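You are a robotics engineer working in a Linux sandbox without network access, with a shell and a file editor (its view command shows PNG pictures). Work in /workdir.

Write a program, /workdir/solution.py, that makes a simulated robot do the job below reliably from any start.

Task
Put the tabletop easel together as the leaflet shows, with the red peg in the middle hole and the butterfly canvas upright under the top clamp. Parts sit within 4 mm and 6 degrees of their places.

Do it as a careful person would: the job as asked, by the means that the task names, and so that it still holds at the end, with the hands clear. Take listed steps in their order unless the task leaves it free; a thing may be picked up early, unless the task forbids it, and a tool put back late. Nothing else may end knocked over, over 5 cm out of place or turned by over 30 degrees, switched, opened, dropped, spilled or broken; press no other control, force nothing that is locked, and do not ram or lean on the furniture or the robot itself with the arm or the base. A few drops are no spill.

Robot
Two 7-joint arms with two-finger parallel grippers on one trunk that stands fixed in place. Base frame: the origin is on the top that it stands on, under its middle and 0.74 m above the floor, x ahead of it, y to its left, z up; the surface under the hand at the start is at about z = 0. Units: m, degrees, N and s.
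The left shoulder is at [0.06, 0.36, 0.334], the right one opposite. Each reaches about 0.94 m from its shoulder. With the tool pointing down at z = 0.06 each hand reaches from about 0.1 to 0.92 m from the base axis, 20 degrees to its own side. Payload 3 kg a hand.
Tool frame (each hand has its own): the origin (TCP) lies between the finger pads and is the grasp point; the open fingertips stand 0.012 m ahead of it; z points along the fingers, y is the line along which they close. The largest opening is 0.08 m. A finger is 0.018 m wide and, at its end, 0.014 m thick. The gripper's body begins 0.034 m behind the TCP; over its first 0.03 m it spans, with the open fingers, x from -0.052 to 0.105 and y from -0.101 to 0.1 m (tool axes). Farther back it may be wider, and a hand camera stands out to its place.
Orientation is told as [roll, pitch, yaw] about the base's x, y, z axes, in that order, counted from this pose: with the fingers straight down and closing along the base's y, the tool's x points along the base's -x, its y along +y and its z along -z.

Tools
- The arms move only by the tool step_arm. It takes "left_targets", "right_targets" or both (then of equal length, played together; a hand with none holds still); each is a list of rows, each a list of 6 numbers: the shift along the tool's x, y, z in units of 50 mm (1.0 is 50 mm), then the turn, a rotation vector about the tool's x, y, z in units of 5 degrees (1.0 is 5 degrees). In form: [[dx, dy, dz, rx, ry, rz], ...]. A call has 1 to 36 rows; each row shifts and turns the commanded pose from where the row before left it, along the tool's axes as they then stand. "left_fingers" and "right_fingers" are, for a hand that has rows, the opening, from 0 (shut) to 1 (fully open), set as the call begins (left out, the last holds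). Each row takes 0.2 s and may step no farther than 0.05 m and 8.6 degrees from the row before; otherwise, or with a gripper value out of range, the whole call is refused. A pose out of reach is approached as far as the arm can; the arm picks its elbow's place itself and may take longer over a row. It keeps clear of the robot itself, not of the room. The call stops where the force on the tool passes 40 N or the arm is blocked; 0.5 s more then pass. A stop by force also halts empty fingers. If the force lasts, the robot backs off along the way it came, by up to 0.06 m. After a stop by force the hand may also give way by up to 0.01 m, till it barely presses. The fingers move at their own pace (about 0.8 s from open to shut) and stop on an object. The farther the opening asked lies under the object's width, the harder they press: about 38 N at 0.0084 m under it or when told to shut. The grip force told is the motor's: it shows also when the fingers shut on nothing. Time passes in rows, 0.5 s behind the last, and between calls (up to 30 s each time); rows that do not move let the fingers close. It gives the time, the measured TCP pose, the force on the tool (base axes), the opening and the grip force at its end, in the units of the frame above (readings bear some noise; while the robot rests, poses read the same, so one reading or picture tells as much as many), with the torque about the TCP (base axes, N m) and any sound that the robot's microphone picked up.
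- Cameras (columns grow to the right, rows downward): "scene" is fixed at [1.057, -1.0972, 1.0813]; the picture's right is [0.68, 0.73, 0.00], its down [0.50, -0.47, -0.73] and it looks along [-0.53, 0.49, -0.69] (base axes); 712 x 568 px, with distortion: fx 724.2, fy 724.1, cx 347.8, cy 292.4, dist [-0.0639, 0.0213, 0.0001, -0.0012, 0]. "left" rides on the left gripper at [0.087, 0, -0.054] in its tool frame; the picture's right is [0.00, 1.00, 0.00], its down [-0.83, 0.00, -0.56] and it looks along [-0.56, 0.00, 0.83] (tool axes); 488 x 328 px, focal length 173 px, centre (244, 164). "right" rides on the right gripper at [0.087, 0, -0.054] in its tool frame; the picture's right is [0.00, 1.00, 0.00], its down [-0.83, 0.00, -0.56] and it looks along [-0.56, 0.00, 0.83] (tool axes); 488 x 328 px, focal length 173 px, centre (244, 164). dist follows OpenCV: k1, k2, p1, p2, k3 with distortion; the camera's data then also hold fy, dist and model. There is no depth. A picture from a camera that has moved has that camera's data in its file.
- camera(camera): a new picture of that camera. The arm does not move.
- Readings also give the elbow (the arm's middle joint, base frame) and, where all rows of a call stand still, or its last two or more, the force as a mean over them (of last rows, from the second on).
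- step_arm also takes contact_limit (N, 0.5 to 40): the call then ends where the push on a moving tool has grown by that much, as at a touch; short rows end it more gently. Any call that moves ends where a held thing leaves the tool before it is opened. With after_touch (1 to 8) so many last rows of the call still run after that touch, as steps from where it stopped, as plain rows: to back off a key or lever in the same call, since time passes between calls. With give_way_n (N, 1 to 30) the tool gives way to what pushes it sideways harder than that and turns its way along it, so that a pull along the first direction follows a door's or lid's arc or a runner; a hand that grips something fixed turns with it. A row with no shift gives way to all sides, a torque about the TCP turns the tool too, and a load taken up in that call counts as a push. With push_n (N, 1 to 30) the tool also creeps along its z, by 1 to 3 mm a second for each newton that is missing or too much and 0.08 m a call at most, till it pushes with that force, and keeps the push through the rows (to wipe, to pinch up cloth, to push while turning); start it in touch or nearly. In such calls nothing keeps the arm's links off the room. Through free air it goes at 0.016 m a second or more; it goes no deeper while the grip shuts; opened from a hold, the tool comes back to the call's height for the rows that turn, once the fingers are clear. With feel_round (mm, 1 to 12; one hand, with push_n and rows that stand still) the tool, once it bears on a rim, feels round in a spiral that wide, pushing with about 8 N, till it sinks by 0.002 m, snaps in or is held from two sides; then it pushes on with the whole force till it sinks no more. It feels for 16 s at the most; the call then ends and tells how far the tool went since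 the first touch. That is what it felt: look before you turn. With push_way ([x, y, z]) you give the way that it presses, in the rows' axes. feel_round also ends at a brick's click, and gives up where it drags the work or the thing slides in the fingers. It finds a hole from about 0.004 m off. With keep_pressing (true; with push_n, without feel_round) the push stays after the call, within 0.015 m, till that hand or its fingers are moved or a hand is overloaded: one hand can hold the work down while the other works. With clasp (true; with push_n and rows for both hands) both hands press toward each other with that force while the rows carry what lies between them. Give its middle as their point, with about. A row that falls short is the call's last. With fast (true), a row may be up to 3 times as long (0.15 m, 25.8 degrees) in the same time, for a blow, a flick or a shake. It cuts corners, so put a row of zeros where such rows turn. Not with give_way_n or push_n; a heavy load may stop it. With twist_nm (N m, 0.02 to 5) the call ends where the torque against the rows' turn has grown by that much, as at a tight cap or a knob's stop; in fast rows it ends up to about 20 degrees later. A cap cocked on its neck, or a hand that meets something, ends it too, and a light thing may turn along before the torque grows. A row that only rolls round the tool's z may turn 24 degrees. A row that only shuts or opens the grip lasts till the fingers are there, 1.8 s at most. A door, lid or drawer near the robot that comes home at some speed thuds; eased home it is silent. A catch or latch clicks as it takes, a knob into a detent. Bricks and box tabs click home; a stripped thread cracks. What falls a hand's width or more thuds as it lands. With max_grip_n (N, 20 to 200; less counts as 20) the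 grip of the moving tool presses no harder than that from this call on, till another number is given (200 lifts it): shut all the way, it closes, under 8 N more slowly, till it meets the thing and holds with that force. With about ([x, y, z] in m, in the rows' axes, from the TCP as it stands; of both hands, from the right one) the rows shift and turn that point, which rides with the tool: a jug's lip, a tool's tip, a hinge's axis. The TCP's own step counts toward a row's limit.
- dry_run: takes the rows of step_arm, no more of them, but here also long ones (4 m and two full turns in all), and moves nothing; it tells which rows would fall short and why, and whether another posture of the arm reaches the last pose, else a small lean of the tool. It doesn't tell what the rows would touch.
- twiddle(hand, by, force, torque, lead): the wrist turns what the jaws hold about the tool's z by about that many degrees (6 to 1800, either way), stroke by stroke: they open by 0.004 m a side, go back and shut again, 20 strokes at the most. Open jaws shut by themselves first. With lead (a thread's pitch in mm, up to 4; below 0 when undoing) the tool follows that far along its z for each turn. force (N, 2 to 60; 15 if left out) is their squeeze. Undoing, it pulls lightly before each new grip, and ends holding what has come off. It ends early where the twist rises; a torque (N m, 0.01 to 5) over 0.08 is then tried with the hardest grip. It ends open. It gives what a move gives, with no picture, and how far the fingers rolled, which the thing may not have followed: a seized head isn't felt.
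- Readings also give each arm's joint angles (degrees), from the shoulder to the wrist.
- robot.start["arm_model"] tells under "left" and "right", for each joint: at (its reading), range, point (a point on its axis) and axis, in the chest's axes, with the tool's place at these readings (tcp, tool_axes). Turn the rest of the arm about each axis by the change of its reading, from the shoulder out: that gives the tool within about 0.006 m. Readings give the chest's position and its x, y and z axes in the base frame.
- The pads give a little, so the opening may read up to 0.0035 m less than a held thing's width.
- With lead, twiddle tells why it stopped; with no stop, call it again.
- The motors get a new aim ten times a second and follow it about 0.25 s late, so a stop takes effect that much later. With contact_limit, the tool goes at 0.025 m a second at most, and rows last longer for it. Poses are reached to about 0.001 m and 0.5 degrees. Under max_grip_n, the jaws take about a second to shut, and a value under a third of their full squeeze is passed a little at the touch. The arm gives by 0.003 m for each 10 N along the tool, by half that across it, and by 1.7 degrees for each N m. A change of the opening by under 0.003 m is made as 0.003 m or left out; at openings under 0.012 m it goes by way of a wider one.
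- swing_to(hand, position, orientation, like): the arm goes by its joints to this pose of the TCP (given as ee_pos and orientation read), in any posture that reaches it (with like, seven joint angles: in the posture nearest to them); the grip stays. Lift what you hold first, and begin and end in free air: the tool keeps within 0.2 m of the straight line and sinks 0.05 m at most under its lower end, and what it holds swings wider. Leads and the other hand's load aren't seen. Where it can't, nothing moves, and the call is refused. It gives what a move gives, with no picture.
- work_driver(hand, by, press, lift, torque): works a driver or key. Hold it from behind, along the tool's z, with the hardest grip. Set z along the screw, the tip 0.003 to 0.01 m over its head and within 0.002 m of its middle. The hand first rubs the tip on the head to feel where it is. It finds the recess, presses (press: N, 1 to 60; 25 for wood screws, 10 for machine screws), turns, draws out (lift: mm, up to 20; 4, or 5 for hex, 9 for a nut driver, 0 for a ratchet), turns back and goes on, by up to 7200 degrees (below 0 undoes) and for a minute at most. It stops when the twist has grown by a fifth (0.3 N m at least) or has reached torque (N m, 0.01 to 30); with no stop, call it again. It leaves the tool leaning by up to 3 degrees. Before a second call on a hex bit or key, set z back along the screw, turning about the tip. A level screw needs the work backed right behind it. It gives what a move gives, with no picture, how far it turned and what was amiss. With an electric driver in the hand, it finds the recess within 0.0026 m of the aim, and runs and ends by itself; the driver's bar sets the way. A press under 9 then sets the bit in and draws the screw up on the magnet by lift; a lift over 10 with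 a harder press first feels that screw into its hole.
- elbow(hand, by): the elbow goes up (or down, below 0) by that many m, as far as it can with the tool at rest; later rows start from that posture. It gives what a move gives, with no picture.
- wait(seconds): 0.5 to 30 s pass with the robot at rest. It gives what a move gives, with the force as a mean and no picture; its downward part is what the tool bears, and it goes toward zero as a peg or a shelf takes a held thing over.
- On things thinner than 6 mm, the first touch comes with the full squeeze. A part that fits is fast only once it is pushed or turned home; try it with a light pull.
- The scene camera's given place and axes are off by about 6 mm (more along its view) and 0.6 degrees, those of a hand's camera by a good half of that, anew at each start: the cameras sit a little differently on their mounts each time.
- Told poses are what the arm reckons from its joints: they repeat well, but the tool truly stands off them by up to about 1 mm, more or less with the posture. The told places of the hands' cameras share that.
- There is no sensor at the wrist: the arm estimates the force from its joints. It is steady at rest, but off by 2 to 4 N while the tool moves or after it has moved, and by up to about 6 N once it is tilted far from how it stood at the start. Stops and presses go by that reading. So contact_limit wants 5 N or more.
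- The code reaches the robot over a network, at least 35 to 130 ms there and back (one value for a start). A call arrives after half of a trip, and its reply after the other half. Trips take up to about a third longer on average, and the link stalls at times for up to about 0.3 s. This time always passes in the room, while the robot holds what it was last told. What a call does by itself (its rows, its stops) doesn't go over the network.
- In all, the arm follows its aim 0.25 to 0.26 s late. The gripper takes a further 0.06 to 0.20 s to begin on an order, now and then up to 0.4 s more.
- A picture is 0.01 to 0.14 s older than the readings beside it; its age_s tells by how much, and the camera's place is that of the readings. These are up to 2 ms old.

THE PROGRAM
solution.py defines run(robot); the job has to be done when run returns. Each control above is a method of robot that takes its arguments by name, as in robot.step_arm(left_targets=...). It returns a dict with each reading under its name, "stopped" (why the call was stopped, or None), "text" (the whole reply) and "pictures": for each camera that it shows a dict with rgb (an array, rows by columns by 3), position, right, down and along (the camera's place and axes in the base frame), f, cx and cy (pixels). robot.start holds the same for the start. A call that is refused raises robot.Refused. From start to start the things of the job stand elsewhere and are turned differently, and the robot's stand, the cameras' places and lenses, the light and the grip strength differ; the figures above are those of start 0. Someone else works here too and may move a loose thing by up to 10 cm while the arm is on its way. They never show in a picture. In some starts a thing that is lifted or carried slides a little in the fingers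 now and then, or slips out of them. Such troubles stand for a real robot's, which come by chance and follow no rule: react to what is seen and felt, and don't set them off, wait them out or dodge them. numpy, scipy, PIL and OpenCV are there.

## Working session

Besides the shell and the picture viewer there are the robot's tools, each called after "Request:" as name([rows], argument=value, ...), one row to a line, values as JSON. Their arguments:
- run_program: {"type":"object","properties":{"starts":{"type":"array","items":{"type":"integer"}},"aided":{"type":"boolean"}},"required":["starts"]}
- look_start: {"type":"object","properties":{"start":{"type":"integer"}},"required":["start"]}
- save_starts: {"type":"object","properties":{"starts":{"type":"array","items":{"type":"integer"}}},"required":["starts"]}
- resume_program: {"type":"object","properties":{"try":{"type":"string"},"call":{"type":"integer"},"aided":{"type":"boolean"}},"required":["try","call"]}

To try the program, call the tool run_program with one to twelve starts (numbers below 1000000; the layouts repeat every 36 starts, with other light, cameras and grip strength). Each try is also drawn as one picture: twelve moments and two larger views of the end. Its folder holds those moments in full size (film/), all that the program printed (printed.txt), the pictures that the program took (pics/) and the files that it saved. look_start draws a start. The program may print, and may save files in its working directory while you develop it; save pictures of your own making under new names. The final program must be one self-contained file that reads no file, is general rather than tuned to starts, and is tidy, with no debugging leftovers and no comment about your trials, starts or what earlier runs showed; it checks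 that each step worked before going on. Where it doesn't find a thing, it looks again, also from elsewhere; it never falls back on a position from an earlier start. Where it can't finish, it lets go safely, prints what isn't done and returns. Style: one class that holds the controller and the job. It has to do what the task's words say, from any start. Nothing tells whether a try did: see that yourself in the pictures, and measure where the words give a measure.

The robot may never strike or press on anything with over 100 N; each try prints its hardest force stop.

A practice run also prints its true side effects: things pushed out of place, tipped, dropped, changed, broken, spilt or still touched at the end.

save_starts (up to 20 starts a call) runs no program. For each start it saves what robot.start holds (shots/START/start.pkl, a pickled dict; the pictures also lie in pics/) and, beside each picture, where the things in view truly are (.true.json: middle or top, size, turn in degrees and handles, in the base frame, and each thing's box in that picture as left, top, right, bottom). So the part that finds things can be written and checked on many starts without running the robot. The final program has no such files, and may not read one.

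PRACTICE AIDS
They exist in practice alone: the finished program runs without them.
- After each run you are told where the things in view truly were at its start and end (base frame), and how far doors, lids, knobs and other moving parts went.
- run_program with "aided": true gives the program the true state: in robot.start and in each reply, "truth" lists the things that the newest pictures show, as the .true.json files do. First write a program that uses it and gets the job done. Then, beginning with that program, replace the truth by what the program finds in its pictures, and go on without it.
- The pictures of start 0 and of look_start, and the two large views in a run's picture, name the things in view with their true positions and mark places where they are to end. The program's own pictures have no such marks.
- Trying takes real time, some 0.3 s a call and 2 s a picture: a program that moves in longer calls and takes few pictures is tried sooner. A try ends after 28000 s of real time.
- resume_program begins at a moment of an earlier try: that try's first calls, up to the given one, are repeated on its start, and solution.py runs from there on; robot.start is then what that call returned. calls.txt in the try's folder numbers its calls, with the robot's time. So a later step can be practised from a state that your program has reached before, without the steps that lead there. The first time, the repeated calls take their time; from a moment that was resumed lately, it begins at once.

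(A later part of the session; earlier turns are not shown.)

```bash
cd /workdir && wc -l dev/core.py dev/job.py && cat dev/mk.sh && cat dev/core.py
```

```text
  792 dev/core.py
  383 dev/job.py
 1175 total
#!/bin/bash
# usage: mk.sh [run call]
cd /workdir; cat dev/core.py dev/job.py > dev/easel.py
cat dev/easel.py dev/log.py > solution.py
if [ -n "$1" ]; then echo "RESUME = ('$1', $2)" >> solution.py; else echo "RESUME = None" >> solution.py; fi
python3 -m py_compile solution.py && python3 -m pyflakes dev/easel.py 2>/dev/null; true
"""Puts the tabletop easel together with the right arm, guided by its hand camera.

Lengths are in mm and angles in degrees. A pose is a 4x4 matrix, and a box is the 4x4 matrix
that maps the cube [-1, 1]^3 onto it. In a part's frame x is its width, -y its front and z up.
"""
import contextlib
import itertools

import cv2
import numpy as np
from numpy.linalg import inv, norm
from scipy.spatial.transform import Rotation


def move(x=0.0, y=0.0, z=0.0):
    pose = np.eye(4)
    pose[:3, 3] = x, y, z
    return pose


def turn(axes, degrees):
    pose = np.eye(4)
    pose[:3, :3] = Rotation.from_euler(axes, degrees, degrees=True).as_matrix()
    return pose


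def twist(six):
    """The pose for a shift and a rotation vector."""
    pose = move(*six[:3])
    pose[:3, :3] = Rotation.from_rotvec(six[3:], degrees=True).as_matrix()
    return pose


def untwist(pose):
    return np.r_[pose[:3, 3], Rotation.from_matrix(pose[:3, :3]).as_rotvec(degrees=True)]


def apply(pose, points):
    return np.asarray(points) @ pose[:3, :3].T + pose[:3, 3]


def pointing(point, into, ahead, tilt):
    """The tool at a point: its fingers point along into, tilted towards ahead, the side that its camera is on."""
    pose = move(*point)
    pose[:3, :3] = np.c_[ahead, np.cross(into, ahead), into]
    return pose @ turn('y', tilt)


def blocks(*spans):
    """Boxes from spans (x0, x1, y0, y1, z0, z1)."""
    return np.array([move(*np.add(s[::2], s[1::2]) / 2) @ np.diag([*np.abs(np.subtract(s[1::2], s[::2])) / 2, 1])
                     for s in spans]).reshape(-1, 4, 4)


def collar(half, front, back, low, high):
    """Four boxes round the hole that takes the mast."""
    x, y = 12.4, 8.4
    return blocks((-half, -x, front, back, low, high), (x, half, front, back, low, high),
                  (-x, x, front, -y, low, high), (-x, x, y, back, low, high))


X, Y, Z = np.eye(3)
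DOWN = turn('y', 180)
LENS = np.array([87, 0, -54])
STEPS = ('foot', 'mast', 'peg', 'ledge', 'canvas', 'clamp')
SOCKET, SOCKET_DEPTH = move(0, 28.5, 66.2) @ turn('x', -12), 40
MAST, HOLES = 290, (62, 88, 114)
SHAPES = {
    'foot': np.r_[blocks((-87, -63, -95, 95, 0, 18.3), (63, 87, -95, 95, 0, 18.3), (-63, 63, -85.6, -61.3, 0, 16.5),
                         (-63, 63, -11.6, 56.4, 0, 16.5)), SOCKET @ collar(28, -20, 20, -56, 0)],
    'mast': blocks((-12, 12, -8, 8, 0, MAST - 3.5), (-9.5, 9.5, -5.5, 5.5, MAST - 3.5, MAST)),
    'peg': blocks((-6, 6, -18, 0, -6, 6), (-2.5, 2.5, 0, 20, -2.5, 2.5)),
    'ledge': np.r_[collar(24, -36, 19, 0, 18), blocks((-75, -24, -36, -3.8, 0, 18), (24, 75, -36, -3.8, 0, 18),
                                                      (-75, 75, -36, -29.6, 18, 25))],
    'canvas': blocks((-65, 65, -8.5, 8.5, 0, 130)),
    'clamp': np.r_[collar(26, -36, 19, 0, 18), blocks((-26, 26, -36, -29.6, -7, 0))],
    'board': blocks((-170, 170, -105, 105, 0, 6)),
    'leaflet': move(0, -96, 0) @ turn('x', -19.5) @ blocks((-210, 210, 0, 3, 0, 281)),
    'table': blocks((-1700, 0, -1200, 1200, -100, 0)),
}
MIDDLES = {'foot': (0, 0, 10), 'mast': (0, 0, 145), 'peg': (0, -5, 0), 'ledge': (0, -15, 9), 'canvas': (0, 0, 65),
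           'clamp': (0, -8.5, 9), 'board': (0, 0, 3), 'leaflet': (0, -96, 0)}
# The rests, rails and cradle on the parts board.
FIXTURES = blocks((-118, -108, -2, 32, 6, 13), (108, 118, -2, 32, 6, 13), (15, 105, 62, 98, 6, 20),
                  (32, 39, -78, -37, 6, 14), (64, 71, -78, -37, 6, 14), (104, 136, -72, -59, 6, 9))
# The trunk, the arms' bases, the parked left hand and the furniture beyond the table.
ROOM = blocks((-22, 22, -22, 22, 0, 1200), (-130, 75, -48, 48, 0, 110), (-90, 140, -450, -270, 0, 200),
              (-90, 140, 270, 450, 0, 450), (400, 680, 50, 450, 520, 900), (440, 1000, 100, 700, -700, 200))
HAND = blocks((-20, 20, -102, 102, -50, -36), (-32, 32, -102, 102, -104, -50), (-52, -28, -16, 16, -85, -47))
WRIST = np.r_[blocks((-44, 44, -44, 44, -210, -104), (-35, 35, -95, -44, -160, -110), (28, 85, -10, 10, -100, -70)),
              move(93, 0, -68.5) @ turn('y', -34) @ blocks((-12, 12, -14, 14, -17, 17))]
# Each part's host, and its place on the host.
PLACES = {'mast': ('foot', SOCKET @ move(z=-SOCKET_DEPTH)), 'peg': ('mast', move(0, -8, HOLES[1])),
          'ledge': ('mast', move(z=HOLES[1] + 8.5)), 'canvas': ('ledge', move(0, -17.5, 18)),
          'clamp': ('mast', move(z=HOLES[1] + 8.5 + 18 + 130))}
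# How each thing lies at first, and a mix of red, green and blue in which its top stands out.
RESTS = {'foot': move(), 'board': move(), 'leaflet': move(), 'mast': move(145, 0, 21) @ turn('zy', (-90, -90)),
         'peg': move(z=14.5), 'ledge': move(z=6), 'clamp': move(z=12), 'canvas': move(z=6)}
# The ways in which a fallen part may come to rest, as turns about x and y.
FALLS = {'foot': [(0, 0)], 'mast': [(90, 0), (0, 90)], 'peg': [(0, 0), (90, 0)], 'canvas': [(0, 0), (90, 0)],
         'ledge': [(0, 0), (180, 0), (90, 0), (-90, 0)], 'clamp': [(0, 0), (180, 0), (90, 0), (-90, 0), (0, 90), (0, -90)]}
# The turns that leave the canvas's outline as it is.
TWINS = {'canvas': [move(z=65) @ turn('yz', (a, b)) @ move(z=-65) for a in (0, 90, 180, 270) for b in (0, 180)]}
# Where a part can be held however it lies: a point, the axis along which the fingers close, and the width.
HOLDS = {'foot': [], 'mast': [((0, 0, z), axis, width) for z in (100, 145, 190) for axis, width in ((X, 24), (Y, 16))],
         'peg': [((0, -9, 0), X, 17), ((0, -9, 0), Z, 17)], 'canvas': [((x, 0, z), Y, 17) for x in (-48, 48) for z in (17, 113)],
         'ledge': [((0, 8, 9), X, 48), ((0, -8.5, 9), Y, 55)]
         + [(point, axis, width) for x in (-50, 50) for point, axis, width in (((x, -19.9, 9), Y, 32.2), ((x, -33, 12.5), Z, 25))],
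         'clamp': [((0, -8.5, 9), X, 52), ((0, -8.5, 9), Y, 55), ((0, 10, 9), Z, 18)]}
# Level spots on and beside the board, in its frame.
SPOTS = (-40, -20, 6), (-255, -40, 0), (255, -10, 0), (255, 60, 0)
BERTHS = {'mast': move(0, 15) @ turn('z', 180), 'peg': move(120, -55), 'canvas': move(60, 80)}
TINTS = {'peg': [(0.6, -0.9, 0.3)], 'board': [(-1, 0, 1)], 'leaflet': [(-0.5, 0, 1)]}
WOOD = [(1, 0, -1), (0.33, 0.33, 0.33)]
TABLE_TOP, TABLE_BACK = (100, 580, -900, 180), (-150, 250, -950, -500)
# Camera places for the survey, each with the hand's heading and pitch.
OUTLOOKS = (((420, -550, 330), -95, 15), ((350, -580, 380), -10, 20), ((400, -620, 320), 70, 15),
            ((420, -270, 320), 95, 15), ((370, -260, 380), 10, 20), ((420, -120, 330), -55, 15))
SEEDS = np.array([[a, -10, 0, 120, b, 60, c] for a in (-40, 30) for b in (-70, 0, 70) for c in (-150, -45, 60)], float)
HOVER, LEAN, CORNER = 60, 15, np.array([12, 8])
TILTS, TRIES, SEEN = np.arange(-45, 53, 7.5), 14, 0.33


class Easel:
    """The arm's controller, its sight and the job."""

    def __init__(self, robot):
        self.robot = robot
        self.edges = {name: self.outline(name) for name in SHAPES}
        self.poses, self.built = {}, []
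        self.target = self.held = self.in_hand = self.held_width = self.pickup = None
        self.misses, self.fumbles, self.easel_lost = 0, 0, False
        self.random = np.random.default_rng(0)
        self.load_arm(robot.start)
        self.read(robot.start)
        self.aim = self.tool
        picture = robot.start['pictures']['right']
        camera = move(*np.multiply(picture['position'], 1000))
        camera[:3, :3] = Rotation.from_matrix(np.c_[picture['right'], picture['down'], picture['along']]).as_matrix()
        self.mount = inv(self.tool) @ camera

    # ---- The arm's model

    def load_arm(self, start):
        model = start['arm_model']['right']
        chest = move(*np.multiply(start['chest position'], 1000))
        chest[:3, :3] = np.transpose(start['chest axes'])
        self.zero, self.limits = np.array(model['at']), np.array(model['range'])
        self.pivots = apply(chest, np.multiply(model['point'], 1000))
        self.axes = np.array(model['axis']) @ chest[:3, :3].T
        self.axes /= norm(self.axes, axis=1, keepdims=True)
        self.flange = chest @ move(*np.multiply(model['tcp'], 1000))
        self.flange[:3, :3] = Rotation.from_matrix(chest[:3, :3] @ np.transpose(model['tool_axes'])).as_matrix()

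    def forward(self, postures):
        """Tool poses, joint places and joint axes for rows of joint angles."""
        count = len(postures)
        spins = Rotation.from_rotvec(((postures - self.zero)[..., None] * self.axes).reshape(-1, 3), degrees=True)
        spins = spins.as_matrix().reshape(count, 7, 3, 3)
        link = np.tile(np.eye(4), (count, 1, 1))
        points, axes = np.empty((2, count, 7, 3))
        for i in range(7):
            points[:, i], axes[:, i] = link[:, :3, :3] @ self.pivots[i] + link[:, :3, 3], link[:, :3, :3] @ self.axes[i]
            link[:, :3, :3] = link[:, :3, :3] @ spins[:, i]
            link[:, :3, 3] = points[:, i] - link[:, :3, :3] @ self.pivots[i]
        return link @ self.flange, points, axes

    def strain(self, postures):
        """How awkward postures are, and the slope of that."""
        low = np.maximum(35 - (postures - self.limits[:, 0]), 0)
        high = np.maximum(35 - (self.limits[:, 1] - postures), 0)
        weights = np.array([0.3, 0, 1, 0, 0.4, 0, 0]) / 90 ** 2
        return (((low ** 2 + high ** 2) / 400 + weights * postures ** 2).sum(1),
                2 * ((high - low) / 400 + weights * postures))

    def inverse(self, pose, postures, steps=40):
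        """Easy postures that reach the pose, each found from one of those given, and which of them do reach it."""
        for step in range(steps):
            tools, points, axes = self.forward(postures)
            twists = Rotation.from_matrix(pose[:3, :3] @ tools[:, :3, :3].transpose(0, 2, 1)).as_rotvec()
            error = np.c_[(pose[:3, 3] - tools[:, :3, 3]) / 250, twists]
            jacobian = np.concatenate([np.cross(axes, tools[:, None, :3, 3] - points) / 250, axes], axis=2)
            solver = jacobian @ inv(jacobian.transpose(0, 2, 1) @ jacobian + 0.005 * np.eye(6))
            ease = -np.clip(3 * self.strain(postures)[1], -0.1, 0.1) * (step < steps - 6)
            change = ease + (solver @ (error - (ease[:, None] @ jacobian)[:, 0])[..., None])[..., 0]
            change *= np.minimum(1, 0.4 / (np.abs(change).max(1, keepdims=True) + 1e-9))
            postures = np.clip(postures + np.degrees(change), self.limits[:, 0] + 4, self.limits[:, 1] - 4)
        return postures, np.abs(error).max(1) < 0.003

    # ---- Clearance

    @staticmethod
    def gaps(boxes, others):
        """For each box a lower bound of its distance from the others, by separating axes."""
        a, b = boxes.reshape(-1, 4, 4), others
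        faces = b[:, :3, :3] / norm(b[:, :3, :3], axis=1, keepdims=True)
        apart = (np.abs(np.einsum('ijk,jkl->ijl', a[:, None, :3, 3] - b[:, :3, 3], faces)) - norm(b[:, :3, :3], axis=1)
                 - np.abs(a[:, None, :3, :3].transpose(0, 1, 3, 2) @ faces).sum(2)).max(2)
        i, j = np.nonzero(apart < 30)
        u, v = a[i, :3, :3].transpose(0, 2, 1), b[j, :3, :3].transpose(0, 2, 1)
        axes = np.concatenate([u, v, np.cross(u[:, :, None], v[:, None]).reshape(-1, 9, 3) + 1e-9], axis=1)
        axes /= norm(axes, axis=2, keepdims=True)
        spread = np.abs(axes @ np.concatenate([u, v], axis=1).transpose(0, 2, 1)).sum(2)
        apart[i, j] = (np.abs(axes @ (a[i, :3, 3] - b[j, :3, 3])[..., None])[..., 0] - spread).max(1)
        return apart.min(1).reshape(boxes.shape[:-2])

    @staticmethod
    def fingers(inner, outer):
        """The room that the fingers take between two openings."""
        return blocks(*[(-x, x, side * inner / 2, side * (outer / 2 + thick), low, high) for side in (-1, 1)
                        for x, thick, low, high in ((9, 14, -8, 12), (10, 20, -22, -8), (11, 26, -36, -22))])

    def obstacles(self, *without):
        boxes = [ROOM] + [pose @ SHAPES[name] for name, pose in self.poses.items() if name not in (*without, self.held)]
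        if 'board' in self.poses:
            boxes.append(self.poses['board'] @ FIXTURES)
        return np.concatenate(boxes)

    def arm_gaps(self, postures, obstacles):
        """The clearance of forearm and wrist, taken as a row of balls."""
        points = self.forward(postures)[1]
        centres = np.stack([points[:, 3] + share * (points[:, 4] - points[:, 3]) for share in np.linspace(0, 1, 6)]
                           + [points[:, 6]], axis=1)
        balls = np.tile(np.eye(4), (*centres.shape[:2], 1, 1))
        balls[..., :3, 3] = centres
        behind = points[:, 3, 0] + 130
        return np.minimum((self.gaps(balls, obstacles) - (70, 65, 65, 75, 85, 85, 55)).min(1), behind)

    def posture(self, poses, obstacles, seeds=SEEDS):
        """The cost of following the poses in turn, and the best posture to begin in."""
        first = postures = seeds
        cost = np.zeros(len(seeds))
        for index, pose in enumerate(poses):
            before = postures
            postures, reached = self.inverse(pose, before, 20 if index else 40)
            if index:
                reached &= np.abs(postures - before).max(1) < 70
            else:
                first = postures
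            cost += np.where(reached, self.strain(postures)[0], np.inf) / len(poses)
            cost += np.where(self.arm_gaps(postures, obstacles) > 5, 0, np.inf)
            if np.isinf(cost).all():
                break
        cost += 0.1 * (((first - self.joints) / 90) ** 2).sum(1)
        return cost.min(), first[cost.argmin()]

    # ---- Motion

    def read(self, reply):
        self.tool = move(*np.multiply(reply['right_ee_pos'], 1000)) @ turn('xyz', reply['right_orientation']) @ DOWN
        self.joints = np.array(reply['right_joint angles'])
        self.opening = reply['right_grip_width'] * 1000

    def command(self, control, aim, **arguments):
        """Runs a control that aims the tool at a pose, and returns why it was stopped, if it was."""
        try:
            reply = control(**arguments)
        except self.robot.Refused as refusal:
            raise RuntimeError(f'the arm refused a move: {refusal}') from refusal
        self.read(reply)
        self.aim = self.tool if reply['stopped'] else aim @ twist(0.3 * untwist(inv(aim) @ self.tool))
        if self.held and self.opening < self.held_width - 5:
            name, self.held = self.held, None
            self.poses.pop(name)
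            raise RuntimeError(f'the {name} slipped out of the fingers')
        return reply['stopped']

    def swing(self, hand, pose, posture):
        angles = Rotation.from_matrix((pose @ DOWN)[:3, :3]).as_euler('xyz', degrees=True)
< truncated lines 280-571 >
...), (view['tool'] @ self.mount)[:3, 3])
            if name == 'mast':
                points = [(0, 8 * np.sign(eye[1]), z + beside) for beside in (0, 12) for z in HOLES]
            elif name == 'peg':
                points = [(0, y, 0) for y in (-12, -9, -6)]
            else:
                points = [(side * x, -8.5, z) for x, z in ((23.5, 81), (32.5, 90), (30, 56)) for side in (-1, 1)]
            pixels, _, inside = self.project(view, apply(pose, points))
            red, green, blue = self.colours(view, pixels[None])[0].T
            if inside.all() and name != 'canvas':
                shares.append(np.mean(red[:3] < 0.7 * red[3:] if name == 'mast' else red + blue > 2.5 * green))
            elif inside.all() and eye[1] < -0.2 * norm(eye):
                shares.append(np.mean([red[:2] > 1.4 * blue[:2], blue[2:4] > 1.15 * green[2:4],
                                       green[4:] > np.maximum(1.2 * red, 0.87 * blue)[4:]]))
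        return max(shares, default=0.4 if name == 'canvas' else 0.0)

    def falls(self, name):
        """The poses in which a fallen part may rest, at a height between the table's and the board's."""
        poses = [turn('xy', spin) @ inv(move(*MIDDLES[name])) for spin in FALLS[name]]
        return [move(z=3 - apply(pose, self.edges[name][:, 0])[:, 2].min()) @ pose for pose in poses]

    def search(self, views, name, rests, area=TABLE_TOP, give=0):
        """Finds a part in its berth or in an area, resting in one of these ways, and tells whether it did."""
        def rated(poses, support):
            free = self.gaps(poses[name] @ SHAPES[name], self.neighbours(name)).min() > -5
            return max(((free * support * (0.6 + 0.4 * self.marks(views, name, twin)), twin)
                        for twin in poses[name] @ TWINS.get(name, [move()])), key=lambda option: option[0])

        guesses = [self.poses.pop(name)] if name in self.poses else []
        if not views:
            return False
        guesses += [guess for rest in rests for guess in self.sweep(views, name, rest, area, 6)]
        if name in BERTHS:
            guesses += [self.poses['board'] @ turn('z', spin) @ BERTHS[name] @ RESTS[name] for spin in (0, 180)]
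        options = sorted((rated(*self.fit(views, [self.lying(name, guess, give)], (4, 3, 2, 1.5))) for guess in guesses),
                         key=lambda option: -option[0])
        for _, pose in options[:4] if name in ('ledge', 'clamp') or give else ():
            members, frame, slack = self.lying(name, pose, give)
            tilts = [(0, 0, 0, tilt.real, tilt.imag, 0) for tilt in 1.25 * slack[3] * np.exp(2j * np.pi * np.arange(6) / 6)]
            options.append(rated(*self.refit(views, members, frame, slack, tilts)))
        support, pose = max(options, key=lambda option: option[0])
        self.probe(f'found {support:.2f}')
        self.poses.update({name: pose} if support > 0.4 else {})
        return support > 0.4

    def look_round(self, outlooks, rise=0):
        """A view from each outlook that can be reached, raised by at least so much and out of the way of things."""
        views = []
        for place, heading, pitch in outlooks:
            lowest = move(*place) @ turn('yz', (pitch, heading)) @ DOWN @ move(*-LENS)
            poses = np.array([move(z=height) @ lowest for height in range(rise, 200, 30)])
            for pose in poses[self.hand_gaps(poses, self.obstacles()) > 30][:1]:
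                try:
                    self.travel(pose)
                    views.append(self.look())
                except RuntimeError as trouble:
                    print(f'An outlook is left out: {trouble}.')
        return views

    def survey(self, rise):
        """Looks over the table from six sides, finds what is there and measures how the camera sits."""
        self.poses = {'table': move(1200)}
        views = self.look_round(OUTLOOKS, rise)
        if len(views) < 4:
            return False
        groups = [self.lying(name, self.sweep(views, name, RESTS[name], TABLE_TOP, 1)[0]) for name in ('board', 'foot')]
        self.poses.update(self.fit(views, groups, (8, 6, 4, 3, 2, 1.5), calibrate=True)[0])
        # Only the leaflet's lower edge is matched, which may be off lengthwise: so it is taken to be longer.
        self.poses['leaflet'] = self.sweep(views, 'leaflet', RESTS['leaflet'], TABLE_BACK, 1)[0] @ np.diag([1.7, 1, 1, 1])
        for name in ('canvas', 'mast', 'ledge', 'clamp', 'peg'):
            self.search(views, name, [RESTS[name]])
        groups = [self.lying(name, pose) for name, pose in self.poses.items() if name not in ('leaflet', 'table')]
        poses, support = self.fit(views, groups, (2, 1.5), calibrate=True)
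        self.poses.update(poses)
        self.probe(f'survey {support:.2f}')
        # The board's outline is the same both ways round, but the parts in their berths tell which it is.
        if sum(apply(inv(poses['board']) @ poses[name], MIDDLES[name]) @ BERTHS[name][:3, 3] for name in BERTHS if name in poses) < 0:
            self.poses['board'] = poses['board'] @ turn('z', 180)
        return support > 0.45

    # ---- Planning

    @staticmethod
    def grips(name):
        """Ways to hold a part: a cost, the tool's pose in the part's frame, and the width held."""
        if name == 'foot':
            return [(abs(tilt - 10) / 60, SOCKET @ pointing((0, 0, -17), -Z, ahead, tilt), 56 if ahead[1] else 40)
                    for ahead in (X, -X, Y, -Y) for tilt in (-30, -12, 0, 12, 30, 45)]
        if name == 'mast':
            return [(abs(tilt - 52) / 10 + abs(z - 276) / 20 + high / 3, pointing(z * Z + high * up, -up, -Z, tilt), 24 if up[1] else 16)
                    for up in (X, -X, Y, -Y) for z in (276, 280, 262) for tilt in (52, 45, 35) for high in (2, 7.5)]
        if name == 'peg':
            return [(abs(tilt + 20) / 5 + height - 8, pointing((0, -16, height), -Z, -Y, tilt), 17)
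                    for tilt in (-25, -20, -15) for height in (8, 9)]
        if name == 'ledge':
            return [(abs(tilt - 45) / 10 + abs(x - 62) / 10 + (z - 17) / 3, pointing((side * x, -19.9, z), -Z, -side * X, tilt), 32.2)
                    for side in (-1, 1) for x in (56, 62, 68, 74) for tilt in (45, 38, 30) for z in (17, 20)]
        if name == 'canvas':
            return [(abs(tilt - 42) / 10 + (18 - inset) / 8, pointing((side * (65 - inset), 0, 131 - inset), -Z, -side * X, tilt), 17)
                    for side in (-1, 1) for tilt in (50, 42, 34, 25) for inset in (18, 10)]
        return [(abs(tilt - 32) / 15 + (z - 17) / 3, pointing((0, -8.5, z) - back * ahead, -Z, ahead, tilt), 52 if ahead[1] else 55)
                for ahead in (X, -X, Y, -Y) for tilt in (42, 32, 20, 8) for back in (4, 12) for z in (17, 20)]

    def holds(self, name):
        """Ways to lift a part however it lies, told as the grips are."""
        found = []
        for (point, axis, width), into, side, tilt, back in itertools.product(HOLDS[name], (X, Y, Z, -X, -Y, -Z), (-1, 1), TILTS, (0, 6, 11)):
            if not axis @ into and into @ self.poses[name][2, :3] < (0.3 if name == 'canvas' else -0.7):
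                grip = pointing(point, into, side * np.cross(axis, into), tilt) @ move(z=-back)
                if self.gaps(grip @ np.r_[self.fingers(width + 2, width + 22), HAND, WRIST], SHAPES[name]).min() > 0:
                    found.append((back / 6, grip, width))
        return found

    @staticmethod
    def backed(tool, distance):
        """The tool drawn back from a grip: upwards, or lengthwise where one finger is over the other."""
        return tool @ move(z=-distance) if abs(tool[2, 1]) > 0.8 else move(z=distance) @ tool

    def goals(self, name):
        """The ways in which a part may go in, each with a cost: the part's pose in place and, for the mast, its lean."""
        if name == 'foot':
            return [(0, move(self.poses['board'][0, 3] + 40, -690) @ turn('z', -170), None)]
        host, place = PLACES[name]
        goal = self.poses[host] @ place
        if name == 'mast':
            return [(cost, goal @ turn('z', spin), np.array([side, front])) for side in (-1, 1)
                    for cost, spin, front in ((0, 0, -1), (5, 180, 1))]
        if name == 'peg':
            return [(abs(roll) / 60, goal @ turn('y', roll), None) for roll in (-40, 40, -55, 55)]
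        return [(0, goal, None)]

    @staticmethod
    def leaning(goal, lean, angle, inset, depth):
        """The mast leaning both ways, with its low corner so far inside the socket's corner and below the rim."""
        return (goal @ move(*lean * (CORNER - inset), SOCKET_DEPTH - depth)
                @ twist((0, 0, 0, -lean[1] * angle, lean[0] * angle, 0)) @ move(*-lean * CORNER))

    def approach(self, name, goal, lean, grip):
        """A part's poses on its way home: in sight of its host, at the entry, and in place."""
        back = 20 * (self.misses % 2)
        if name == 'mast':
            entry = self.leaning(goal, lean, LEAN, 5, -8)
            return [move(*(goal @ grip)[:2, 2] * -(60 + back), 25) @ entry, entry, goal]
        if name == 'foot':
            offsets = (0, 0, 30), (0, 0, 30)
        elif name == 'peg':
            offsets = (0, -26, 0) - (65 + back) * grip[:3, 2], (0, -22, 0) - 25 * grip[:3, 2]
        elif name == 'canvas':
            offsets = (0, -45 - back, 25), (0, -1, 12)
        else:
            rise = MAST - PLACES[name][1][2, 3]
            offsets = (0, -90 - back, rise + 12), (0, 0, rise + 4)
        return [goal @ move(*offset) for offset in offsets] + [goal]

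    def tightness(self, tools, boxes, obstacles):
        """A cost that grows as the hand comes near things; the fingertips may come nearer than the rest."""
        gaps = self.gaps(np.array(tools)[:, None] @ np.r_[boxes, HAND, WRIST], obstacles).min(0)
        tips, rest = gaps[:len(boxes)].min(), gaps[len(boxes):].min()
        return np.inf if tips < -1.5 or rest < 1 else 3 / (tips + 2) + 6 / rest

    def plan_placing(self, name, grip, width):
        """The cheapest way to put a part in place with this grip: the cost, which goal, and the posture to begin in."""
        obstacles = self.obstacles(name)
        best = (np.inf, None, None)
        for index, (cost, goal, lean) in enumerate(self.goals(name)):
            tools = [pose @ grip for pose in self.approach(name, goal, lean, grip)]
            tools.append(tools[-1] @ move(z=-HOVER))
            between = tools[1] @ twist(untwist(inv(tools[1]) @ tools[2]) / 2)
            cost += self.tightness(tools + [between], self.fingers(width, width + 14), obstacles)
            if cost < best[0]:
                strain, posture = self.posture(tools, obstacles)
                best = min(best, (cost + strain, index, posture), key=lambda option: option[0])
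        return best

    def plan_parking(self, name, grip, width):
        """The cheapest way to set a part down on a free spot, as far as can be right way up: cost, tool pose and posture."""
        obstacles, options = self.obstacles(name), []
        load, fingers = inv(grip) @ SHAPES[name], self.fingers(width, width + 14)
        for spot, heading, tilt in itertools.product(SPOTS, range(0, 360, 45), TILTS):
            spot = apply(self.poses['board'], spot)
            tool = pointing(spot, -Z, turn('z', heading)[:3, 0], tilt)
            up, boxes = (tool @ inv(grip))[2, :3], tool @ np.r_[load, fingers, HAND, WRIST]
            if np.abs(up).max() > 0.99:
                tool[2, 3] += spot[2] + 4 - (boxes[:, 2, 3] - np.abs(boxes[:, 2, :3]).sum(1)).min()
                part = tool @ inv(grip)
                wrong = {'mast': abs(up[2]), 'peg': abs(up[1])}.get(name, 1 - up[2])
                cramped = max(420 - norm((spot - self.pivots[0])[:2]), 0)
                cost = 15 * wrong + apply(part, MIDDLES[name])[2] / 10 + cramped / 40 + self.random.uniform(0, 2)
                options.append((cost + self.tightness([tool], np.r_[load, fingers], obstacles), tool))
        for cost, tool in sorted(options, key=lambda option: option[0])[:12]:
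            strain, posture = self.posture([move(z=HOVER) @ tool, tool], obstacles)
            if cost + strain < np.inf:
                return cost + strain, tool, posture
        return np.inf, None, None

    def plan_pushing(self):
        """The best push towards the table's edge for the flat canvas: the tool's first pose, its way, and a posture.

        The open fingers both bear on one side, or take a corner between them. A long way is not gone at once.
        """
        canvas, best = self.poses['canvas'], (np.inf,)
        middle = apply(canvas, MIDDLES['canvas'])
        for along, side, tilt, high in itertools.product(range(-120, 1, 20), range(0, 360, 45), (0, 25, 43), (8.5, 13)):
            way, back = (apply(self.poses['table'], (-17, along, 0)) - middle) * (1, 1, 0), (canvas @ turn('y', side))[:3, 0]
            if way @ back < -0.9 * norm(way):
                touching = pointing(middle + 65 * back + high * Z, -Z, back * (1, 1, 0) / norm(back[:2]), tilt) @ move(x=9)
                shifts = np.array([move(*way * share) for share in np.linspace(-10 / norm(way), 1 if norm(way) < 60 else 0.75, 7)])
                tools, gaps = shifts @ touching, self.gaps(shifts @ canvas @ SHAPES['canvas'], self.obstacles('canvas', 'table'))
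                cost = self.tightness(tools, self.fingers(54, 54), self.obstacles('canvas')) + np.maximum(25 - gaps, 0).sum() / 20
                cost += abs(along + 60) / 60 + high / 4 + self.random.uniform(0, 1)
                if cost < best[0]:
                    strain, posture = self.posture([move(z=HOVER) @ tools[0], *tools[::2]], self.obstacles())
                    best = min(best, (cost + strain, tools[0], (tools[-1] - tools[0])[:3, 3], posture), key=lambda option: option[0])
        return best[1:]

    def plan_grasp(self, name, grips, plan_next):
        """The best of these grips for taking a part and going on with it: the grip, its width, the opening and a posture."""
        obstacles, options = self.obstacles(name), []
        for (cost, grip, width), spare in itertools.product(grips, (22, 12)):
            tools = [self.backed(self.poses[name] @ grip, distance) for distance in (HOVER, 40, 20, 8, 0)]
            cost += self.tightness(tools, self.fingers(width, width + spare), obstacles) + 10 / spare
            options.append((cost + self.random.uniform(0, 2) * max(self.fumbles - 1, 0), grip, width, width + spare, [tools[0], tools[-1]]))
        best = (np.inf,)
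        for cost, grip, width, opening, tools in sorted(options, key=lambda option: option[0]):
            if cost + 1 >= best[0]:
                break
            strain, posture = self.posture(tools, obstacles)
            if cost + strain < best[0]:
                cost += strain + plan_next(name, grip, width)[0]
                best = min(best, (cost, grip, width, opening, posture), key=lambda option: option[0])
        return best[1:]
```

```bash
cd /workdir && sed -n 278,575p dev/core.py
```

```text
        poses = [start @ twist(way * k / count) @ inv(move(*about)) for k in range(count + 1)]
        rows = [(untwist(inv(a) @ b) / (50, 50, 50, 5, 5, 5)).tolist() for a, b in zip(poses, poses[1:])]
        guard = {'contact_limit': touch} if touch else {}
        for k in range(0, count, 36):
            stopped = self.command(self.robot.step_arm, poses[min(k + 36, count)], right_targets=rows[k:k + 36], **guard)
            if stopped:
                if "row's line" in stopped:
                    share = apply(inv(start) @ self.tool, about) @ way[:3] / (way[:3] @ way[:3] + 1e-6)
                    self.aim = start @ twist(way * share) @ inv(move(*about))
                return True
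        return False

    def jaws(self, opening):
        self.command(self.robot.step_arm, self.aim, right_targets=[[0] * 6], right_fingers=min(opening / 80, 1.0))

    def hand_gaps(self, tools, obstacles):
        """The clearance of the hand and its load at each tool pose."""
        body = [HAND, WRIST, self.fingers(self.opening, self.opening)]
        if self.held:
            body.append(self.in_hand @ SHAPES[self.held])
        return self.gaps(np.array(tools)[:, None] @ np.concatenate(body), obstacles).min(1)

    def open_air(self, pose, obstacles):
        """The lowest pose straight above this one where the hand and its load have room to swing."""
        poses = [move(z=rise) @ pose for rise in range(0, 220, 10)]
        gaps = self.hand_gaps(poses, obstacles)
        passable = np.minimum.accumulate(gaps) > min(gaps[0], 4) - 1
        return poses[np.argmax(np.minimum(gaps, 25) * passable)]

    def route(self, ends, obstacles):
        """Postures that lead clear of everything from one posture to another, by a detour if need be."""
        best, line = (np.inf, None), self.forward(ends)[0][:, :3, 3]
        for trial in range(120):
            stops = list(ends)
            for share in ((0.3, 0.7), (0.5,), (0.05, 0.95), (0.3,), (0.7,))[trial % 5] if trial else ():
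                between = ends[:1] + share * (ends[1] - ends[0])
                pose = self.forward(between)[0][0]
                shift = self.random.uniform((-150, -120, 0), (200, 120, 260)) * min(1, 0.2 + trial / 40)
                pose[:3, 3] = line[0] + share * (line[1] - line[0]) + shift
                stops.insert(-1, self.inverse(pose, between, 20)[0][0])
            postures = np.concatenate([np.linspace(a, b, int(np.abs(b - a).max() / 3) + 2) for a, b in zip(stops, stops[1:])])
            tools = self.forward(postures)[0]
            gaps = np.minimum(self.hand_gaps(tools, obstacles), self.arm_gaps(postures, obstacles) + 20)
            near_ends = np.minimum(gaps[[0, -1]] - 2, 18) + 0.7 * np.abs(postures[:, None] - ends).max(2)
            wanted = np.minimum(near_ends.min(1), 25 if self.held == 'foot' else 45)
            risk = max(((wanted - gaps) / np.maximum(wanted, 15)).max(), self.overhang(tools))
            best = min(best, (risk, stops), key=lambda option: option[0])
            if best[0] <= trial / 200:
                return best[1]
        raise RuntimeError('no clear way was found')

    def overhang(self, tools):
        """From 0 to 0.5, how far the load strays towards the table's edge on its way."""
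        if not self.held:
            return 0
        out = tools[:, 0] @ self.in_hand @ (*MIDDLES[self.held], 1)
        return 0.5 * np.tanh(max(out.max() - max(out[0], out[-1], self.poses['board'][0, 3] + 90), 0) / 60)

    def travel(self, pose, posture=None):
        """Rises to open air, swings the arm over and comes down to the pose."""
        obstacles = self.obstacles()
        if posture is None:
            cost, posture = self.posture([pose], obstacles)
            if np.isinf(cost):
                raise RuntimeError('a pose is out of reach')
        raised, above = self.open_air(self.aim, obstacles), self.open_air(pose, obstacles)
        if raised[2, 3] > self.aim[2, 3] + 1:
            self.slide(raised)
        stops = self.route(np.array([self.joints, self.inverse(above, posture[None])[0][0]]), obstacles)
        for a, b in zip(stops, stops[1:]):
            for stop in np.linspace(a, b, int(np.abs(b - a).max() / 50) + 2)[1:]:
                self.swing('right', self.forward(stop[None])[0][0], stop)
        if above[2, 3] > pose[2, 3] + 1 and self.slide(pose, touch=8):
            raise RuntimeError('the hand met something on its way down')

    # ---- Sight

    @staticmethod
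    def outline(name):
        """Points along a thing's bevelled edges, each with the normals of the two faces that meet there."""
        def spoke(k):
            return np.array([np.cos(k * np.pi / 12), 0, np.sin(k * np.pi / 12)])

        def rim(radius, y, z, face, sense=1):
            return [(radius * spoke(k) + (0, y, z), face * Y, sense * spoke(k)) for k in range(24)]

        if name == 'table':
            return np.array([(y * Y, X, Z) for y in range(-300, 300, 2)])
        if name == 'peg':
            sides = [((8.5 if y < 0 else 3.75) * spoke(k) + y * Y, spoke(k - 0.5), spoke(k + 0.5))
                     for k in range(24) for y in np.arange(-16.5, 16, 1.5)]
            return np.array(rim(8.5, -17.5, 0, -1) + rim(8.5, 0, 0, 1) + rim(2.6, 20, 0, 1)[::3] + sides)
        found, unit = [], inv(SHAPES[name])
        for box, axis, s, t in itertools.product(SHAPES[name], range(3), (-1, 1), (-1, 1)):
            u, v, w = box[:3, axis], s * box[:3, (axis + 1) % 3], t * box[:3, (axis + 2) % 3]
            count = int(norm(u)) + 1
            points = box[:3, 3] + v + w + np.outer((2 * np.arange(count) + 1) / count - 1, u)
            v, w = v / norm(v), w / norm(w)
            for side in (v - w, w - v, v + w):
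                local = (points + 0.2 * side) @ unit[:, :3, :3].transpose(0, 2, 1) + unit[:, None, :3, 3]
                points = points[~(np.abs(local) <= 1).all(2).any(0)]
            found += [(point - 0.25 * (v + w), v, w) for point in points]
        if name == 'mast':
            for z, side in itertools.product(HOLES, (-1, 1)):
                found += rim(4, 8 * side, z, side, -1)
        return np.array(found)

    @staticmethod
    def hidden(boxes, points, eye):
        unit = inv(boxes)
        spin, length = unit[:, :3, :3].transpose(0, 2, 1), norm(eye - points, axis=1)
        start, way = points @ spin + unit[:, None, :3, 3], (eye - points) / length[:, None] @ spin + 1e-12
        enter, leave = ((-np.sign(way) - start) / way).max(2), ((np.sign(way) - start) / way).min(2)
        return (np.minimum(leave, length) - np.maximum(enter, 0) > 0.4).any(0)

    def look(self):
        picture = self.robot.camera(camera='right')['pictures']['right']
        hand = np.r_[HAND, self.fingers(self.opening - 2, self.opening + 4)]
        return {'image': cv2.GaussianBlur(picture['rgb'].astype(np.float32), (0, 0), 0.6), 'tool': self.tool,
                'f': picture['f'], 'centre': np.array([picture['cx'], picture['cy']]) - 0.5,
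                'hand': self.tool @ move(1.5, 0, 1.5) @ hand}

    def project(self, view, points):
        """Pixels, places in the camera's frame, and which points are in the picture."""
        local = apply(inv(view['tool'] @ self.mount), points)
        pixels = local[:, :2] / np.maximum(local[:, 2:], 1) * view['f'] + view['centre']
        return pixels, local, (local[:, 2] > 20) & (np.abs(pixels - view['centre']) < view['centre'] - 4).all(1)

    @staticmethod
    def colours(view, pixels):
        return cv2.remap(view['image'], pixels.astype(np.float32), None, cv2.INTER_LINEAR, borderMode=cv2.BORDER_REPLICATE)

    def visible(self, view, name, pose, boxes):
        edges, eye = self.edges[name], (view['tool'] @ self.mount)[:3, 3]
        points, normals = apply(pose, edges[:, 0]), edges[:, 1:] @ pose[:3, :3].T
        facing = np.einsum('nij,nj->ni', normals, eye - points) > 0
        sharp = (normals[:, 0] * normals[:, 1]).sum(1) < 0.5
        _, local, inside = self.project(view, points)
        stride = 1 if name == 'peg' else np.clip(local[:, 2] // 120, 1, 3)
        keep = inside & facing.any(1) & (sharp | ~facing.all(1)) & (np.arange(len(points)) % stride == 0)
        keep[keep] = ~self.hidden(np.r_[boxes, view['hand']], (points + 0.25 * normals.sum(1))[keep], eye)
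        return edges[keep]

    def match(self, view, pose, edges, reach):
        """For each edge point the nearest clear edge in the picture: its pixel, its outward normal and a weight."""
        points = apply(pose, edges[:, 0])
        pixels = self.project(view, points)[0]
        along = self.project(view, points + np.cross(edges[:, 1], edges[:, 2]) @ pose[:3, :3].T)[0] - pixels
        along /= norm(along, axis=1, keepdims=True) + 1e-9
        across, steps = along[:, ::-1] * (1, -1), np.arange(-reach - 1, reach + 1.1, 0.5)
        outward = self.project(view, points + (edges[:, 1] + edges[:, 2]) @ pose[:3, :3].T)[0] - pixels
        across *= np.where((across * outward).sum(1, keepdims=True) < 0, -1, 1)
        line = pixels[:, None] + steps[:, None] * across[:, None]
        profile = sum(self.colours(view, line + k * along[:, None]) for k in (-1, 0, 1)) / 3
        contrast = 200 * norm(profile[:, 3:-1] - profile[:, 1:-3], axis=2) / (profile[:, 2:-2].mean(2) + 60)
        slope = norm(profile[:, 2:] ** 1.5 - profile[:, :-2] ** 1.5, axis=2)
        left, middle, right, steps = slope[:, :-2], slope[:, 1:-1], slope[:, 2:], steps[2:-2]
        merit = ((middle >= left) & (middle > right)) * np.minimum(contrast, 25) * np.exp(-1.4 * (steps / reach) ** 2)
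        pick = np.arange(len(points)), merit.argmax(1)
        shift = steps[pick[1]] + 0.25 * (left - right)[pick] / np.minimum((left - 2 * middle + right)[pick], -1e-6)
        weight = np.clip((contrast[pick] - 4) / 12, 0, 1) * (merit[pick] > 0)
        return pixels + (shift * (weight > 0))[:, None] * across, across, weight

    def fit(self, views, groups, reaches=(6, 4, 2.5, 1.5), calibrate=False):
        """Fits things to the edges in the pictures, and with calibrate also the camera's seat on the hand.

        A group moves as one: it is a dict of guessed poses, a frame, and its slack in that frame.
        Returns the poses and their support, the share of the visible edges that the pictures bear out.
        """
        poses = {name: pose for group in groups for name, pose in group[0].items()}
        slack = np.concatenate([group[2] for group in groups] + [(4, 4, 8, 1, 1, 1) if calibrate else [1e-4] * 6])
        state, mount = np.zeros(len(slack)), self.mount
        for reach in reaches:
            boxes = np.concatenate([pose @ SHAPES[name] for name, pose in {**self.poses, **poses}.items()
                                    if name not in ('board', 'table') or name in poses])
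            pairs = []
            for k, (members, frame, _) in enumerate(groups):
                for name, view in itertools.product(members, views):
                    edges = self.visible(view, name, poses[name], boxes)
                    if len(edges):
                        pairs.append((slice(6 * k, 6 * k + 6), frame, name, view, edges[:, 0],
                                      *self.match(view, poses[name], edges, reach)))
            for _ in range(3):
                matrix, vector = np.diag(slack ** -2.0), -state / slack ** 2
                for own, frame, name, view, points, found, across, weight in pairs:
                    pixels, local, _ = self.project(view, apply(poses[name], points))
                    error = ((found - pixels) * across).sum(1)
                    pull = np.c_[across, -(across * local[:, :2]).sum(1) / local[:, 2]] * view['f'] / local[:, 2:]
                    to_frame = inv(frame) @ view['tool'] @ self.mount
                    push, lever = pull @ to_frame[:3, :3].T, apply(to_frame, local) - state[own][:3]
                    jacobian = np.zeros((len(points), len(state)))
                    jacobian[:, own] = np.c_[push, np.radians(np.cross(lever, push))]
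                    jacobian[:, -6:] = -np.c_[pull, np.radians(np.cross(local, pull))]
                    trust = weight / (1 + (4 * error / reach) ** 2)
                    # Blur makes a thing look a little fatter or thinner; that must not count as distance.
                    swell = trust @ jacobian / (trust.sum() + 1)
                    matrix += jacobian.T @ (trust[:, None] * (jacobian - swell))
                    vector += (jacobian - swell).T @ (trust * error)
                state += np.linalg.solve(matrix, vector)
                if calibrate:
                    self.mount = mount @ twist(state[-6:])
                for k, (members, frame, _) in enumerate(groups):
                    for name, pose in members.items():
                        poses[name] = frame @ twist(state[6 * k:6 * k + 6]) @ inv(frame) @ pose
        borne, count = 0, 10
        for _, _, name, view, points, found, across, weight in pairs:
            error = ((found - self.project(view, apply(poses[name], points))[0]) * across).sum(1)
            # Edges that run in a rare direction count for more, as they alone tell a shift along the others.
            rarity = (((across @ across[::len(across) // 100 + 1].T) ** 8).mean(1) + 0.002) ** -0.5
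            borne += len(points) * np.average(weight * np.exp(-0.5 * (error / 0.6) ** 2), weights=rarity)
            count += len(points)
        return poses, borne / count

    def refit(self, views, members, frame, slack, shifts):
        """The best fit of a group from guesses that are shifted in its frame."""
        groups = [({name: guess @ inv(frame) @ pose for name, pose in members.items()}, guess, slack)
                  for guess in (frame @ twist(shift) for shift in shifts)]
        return max((self.fit(views, [group]) for group in groups), key=lambda option: option[1])

    @staticmethod
    def lying(name, pose, give=0):
        """The group for a thing that lies on the table, with at least so much give in its height and tilt."""
        height, tilt = {'ledge': (4, 8), 'clamp': (4, 8), 'canvas': (2, 2), 'peg': (0.3, 0.2)}.get(name, (1, 0.2))
        tilt = tilt if name == 'peg' else max(tilt, give / 2)
        return {name: pose}, move(*apply(pose, MIDDLES[name])), (10, 10, max(height, give), tilt, tilt, 8)

    def neighbours(self, name):
        """The boxes of the table and of the other parts that are known to lie on it."""
        return np.concatenate([pose @ SHAPES[other] for other, pose in self.poses.items()
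                               if other not in [name, 'board', 'leaflet'] + self.built[1:]])

    def sweep(self, views, name, rest, area, count, cell=2.5):
        """The places and headings in the area where the outline of a thing's top fits the pictures best."""
        points, normals = apply(rest, self.edges[name][:, 0]), self.edges[name][:, 1:] @ rest[:3, :3].T
        rim = (normals[:, :, 2].min(1) < 0.01) & (normals[:, :, 2].max(1) > 0.01)
        rim &= points[:, 2] < 1 if name == 'leaflet' else ~self.hidden(rest @ SHAPES[name], points + 0.25 * normals.sum(1), 1e4 * Z)
        pick = np.flatnonzero(rim)[::rim.sum() // 90 + 1]
        points, inward = points[pick], np.angle(-normals[pick].sum(1) @ (1, 1j, 0))
        # Wood may look lighter or darker than the table: with its angle doubled, an edge counts the same either way.
        fold = 1 if name in TINTS else 2
        levels, pad = np.round(points[:, 2] / 4) * 4, int(norm(points[:, :2], axis=1).max() / cell) + 2
        xs, ys = (np.arange(area[i] - pad * cell, area[i + 1] + pad * cell, cell) for i in (0, 2))
        floor, slopes = np.stack(np.meshgrid(xs, ys, [0], indexing='ij'), -1).reshape(-1, 3), {}
        taken = self.hidden(self.neighbours(name), floor, 1e5 * Z).reshape(len(xs), -1)
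        free = 1 - cv2.dilate(taken.astype(np.uint8), np.ones((3, 3)))
        for level in np.unique(levels):
            total = seen = 0
            for view in views:
                pixels, local, inside = self.project(view, floor + level * Z)
                image = self.colours(view, pixels.reshape(len(xs), -1, 2)) @ np.float32(TINTS.get(name, WOOD)).T
                slope = np.array(np.gradient(np.atleast_3d(cv2.GaussianBlur(image, (0, 0), 0.8)), axis=(0, 1)))
                weight = (inside & (pixels[:, 1] < 280)) * (300 / np.maximum(norm(local, axis=1), 100)) ** 4
                weight = np.float32(weight).reshape(len(xs), -1, 1)
                total = total + weight * slope / (norm(slope, axis=(0, 3))[..., None] + 6)
                seen = seen + weight
            slope = (total[0] + 1j * total[1]) / (seen + 0.05)
            slope = free * (slope ** fold).sum(2) / (norm(slope, axis=2) + 1e-6) ** (fold - 1)
            slopes[level] = [cv2.GaussianBlur(np.float32(part), (0, 0), 0.8) for part in (slope.real, slope.imag)]
        rows, columns, found = len(xs) - 2 * pad, len(ys) - 2 * pad, []
        for yaw in np.arange(0, 360, np.clip(200 / pad, 2.5, 15)):
            spin, score = turn('z', yaw)[:2, :2].T, np.zeros((rows, columns), np.float32)
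            cells = np.round(points[:, :2] @ spin / cell).astype(int) + pad
            for (i, j), normal, level in zip(cells, np.complex64(np.exp(1j * fold * (inward + np.radians(yaw)))), levels):
                for share, slope in zip((normal.real, normal.imag), slopes[level]):
                    score += share * slope[i:i + rows, j:j + columns]
            for _ in range(2):
                i, j = np.unravel_index(score.argmax(), score.shape)
                found.append((score[i, j], xs[i + pad], ys[j + pad], yaw))
                score[max(i - 6, 0):i + 7, max(j - 6, 0):j + 7] = -1e3
        best, half = [], 45 if name in TWINS else 180
        for _, x, y, yaw in sorted(found, reverse=True):
            if all(np.hypot(x - u, y - v) > 12 or abs((yaw - w + half) % (2 * half) - half) > 25 for u, v, w in best):
                best.append((x, y, yaw))
                if len(best) == count:
                    break
        return [move(x, y) @ turn('z', yaw) @ rest for x, y, yaw in best]

    def marks(self, views, name, pose):
        """From 0 to 1, how well the colours fit: the mast's dark holes, the peg's red head, the upright butterfly."""
        if name not in ('mast', 'peg', 'canvas'):
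            return 1.0
        shares = []
        for view in views:
            eye = apply(inv(pose), (view['tool'] @ self.mount)[:3, 3])
            if name == 'mast':
                points = [(0, 8 * np.sign(eye[1]), z + beside) for beside in (0, 12) for z in HOLES]
            elif name == 'peg':
                points = [(0, y, 0) for y in (-12, -9, -6)]
            else:
                points = [(side * x, -8.5, z) for x, z in ((23.5, 81), (32.5, 90), (30, 56)) for side in (-1, 1)]
            pixels, _, inside = self.project(view, apply(pose, points))
            red, green, blue = self.colours(view, pixels[None])[0].T
            if inside.all() and name != 'canvas':
                shares.append(np.mean(red[:3] < 0.7 * red[3:] if name == 'mast' else red + blue > 2.5 * green))
            elif inside.all() and eye[1] < -0.2 * norm(eye):
                shares.append(np.mean([red[:2] > 1.4 * blue[:2], blue[2:4] > 1.15 * green[2:4],
                                       green[4:] > np.maximum(1.2 * red, 0.87 * blue)[4:]]))
        return max(shares, default=0.4 if name == 'canvas' else 0.0)
```

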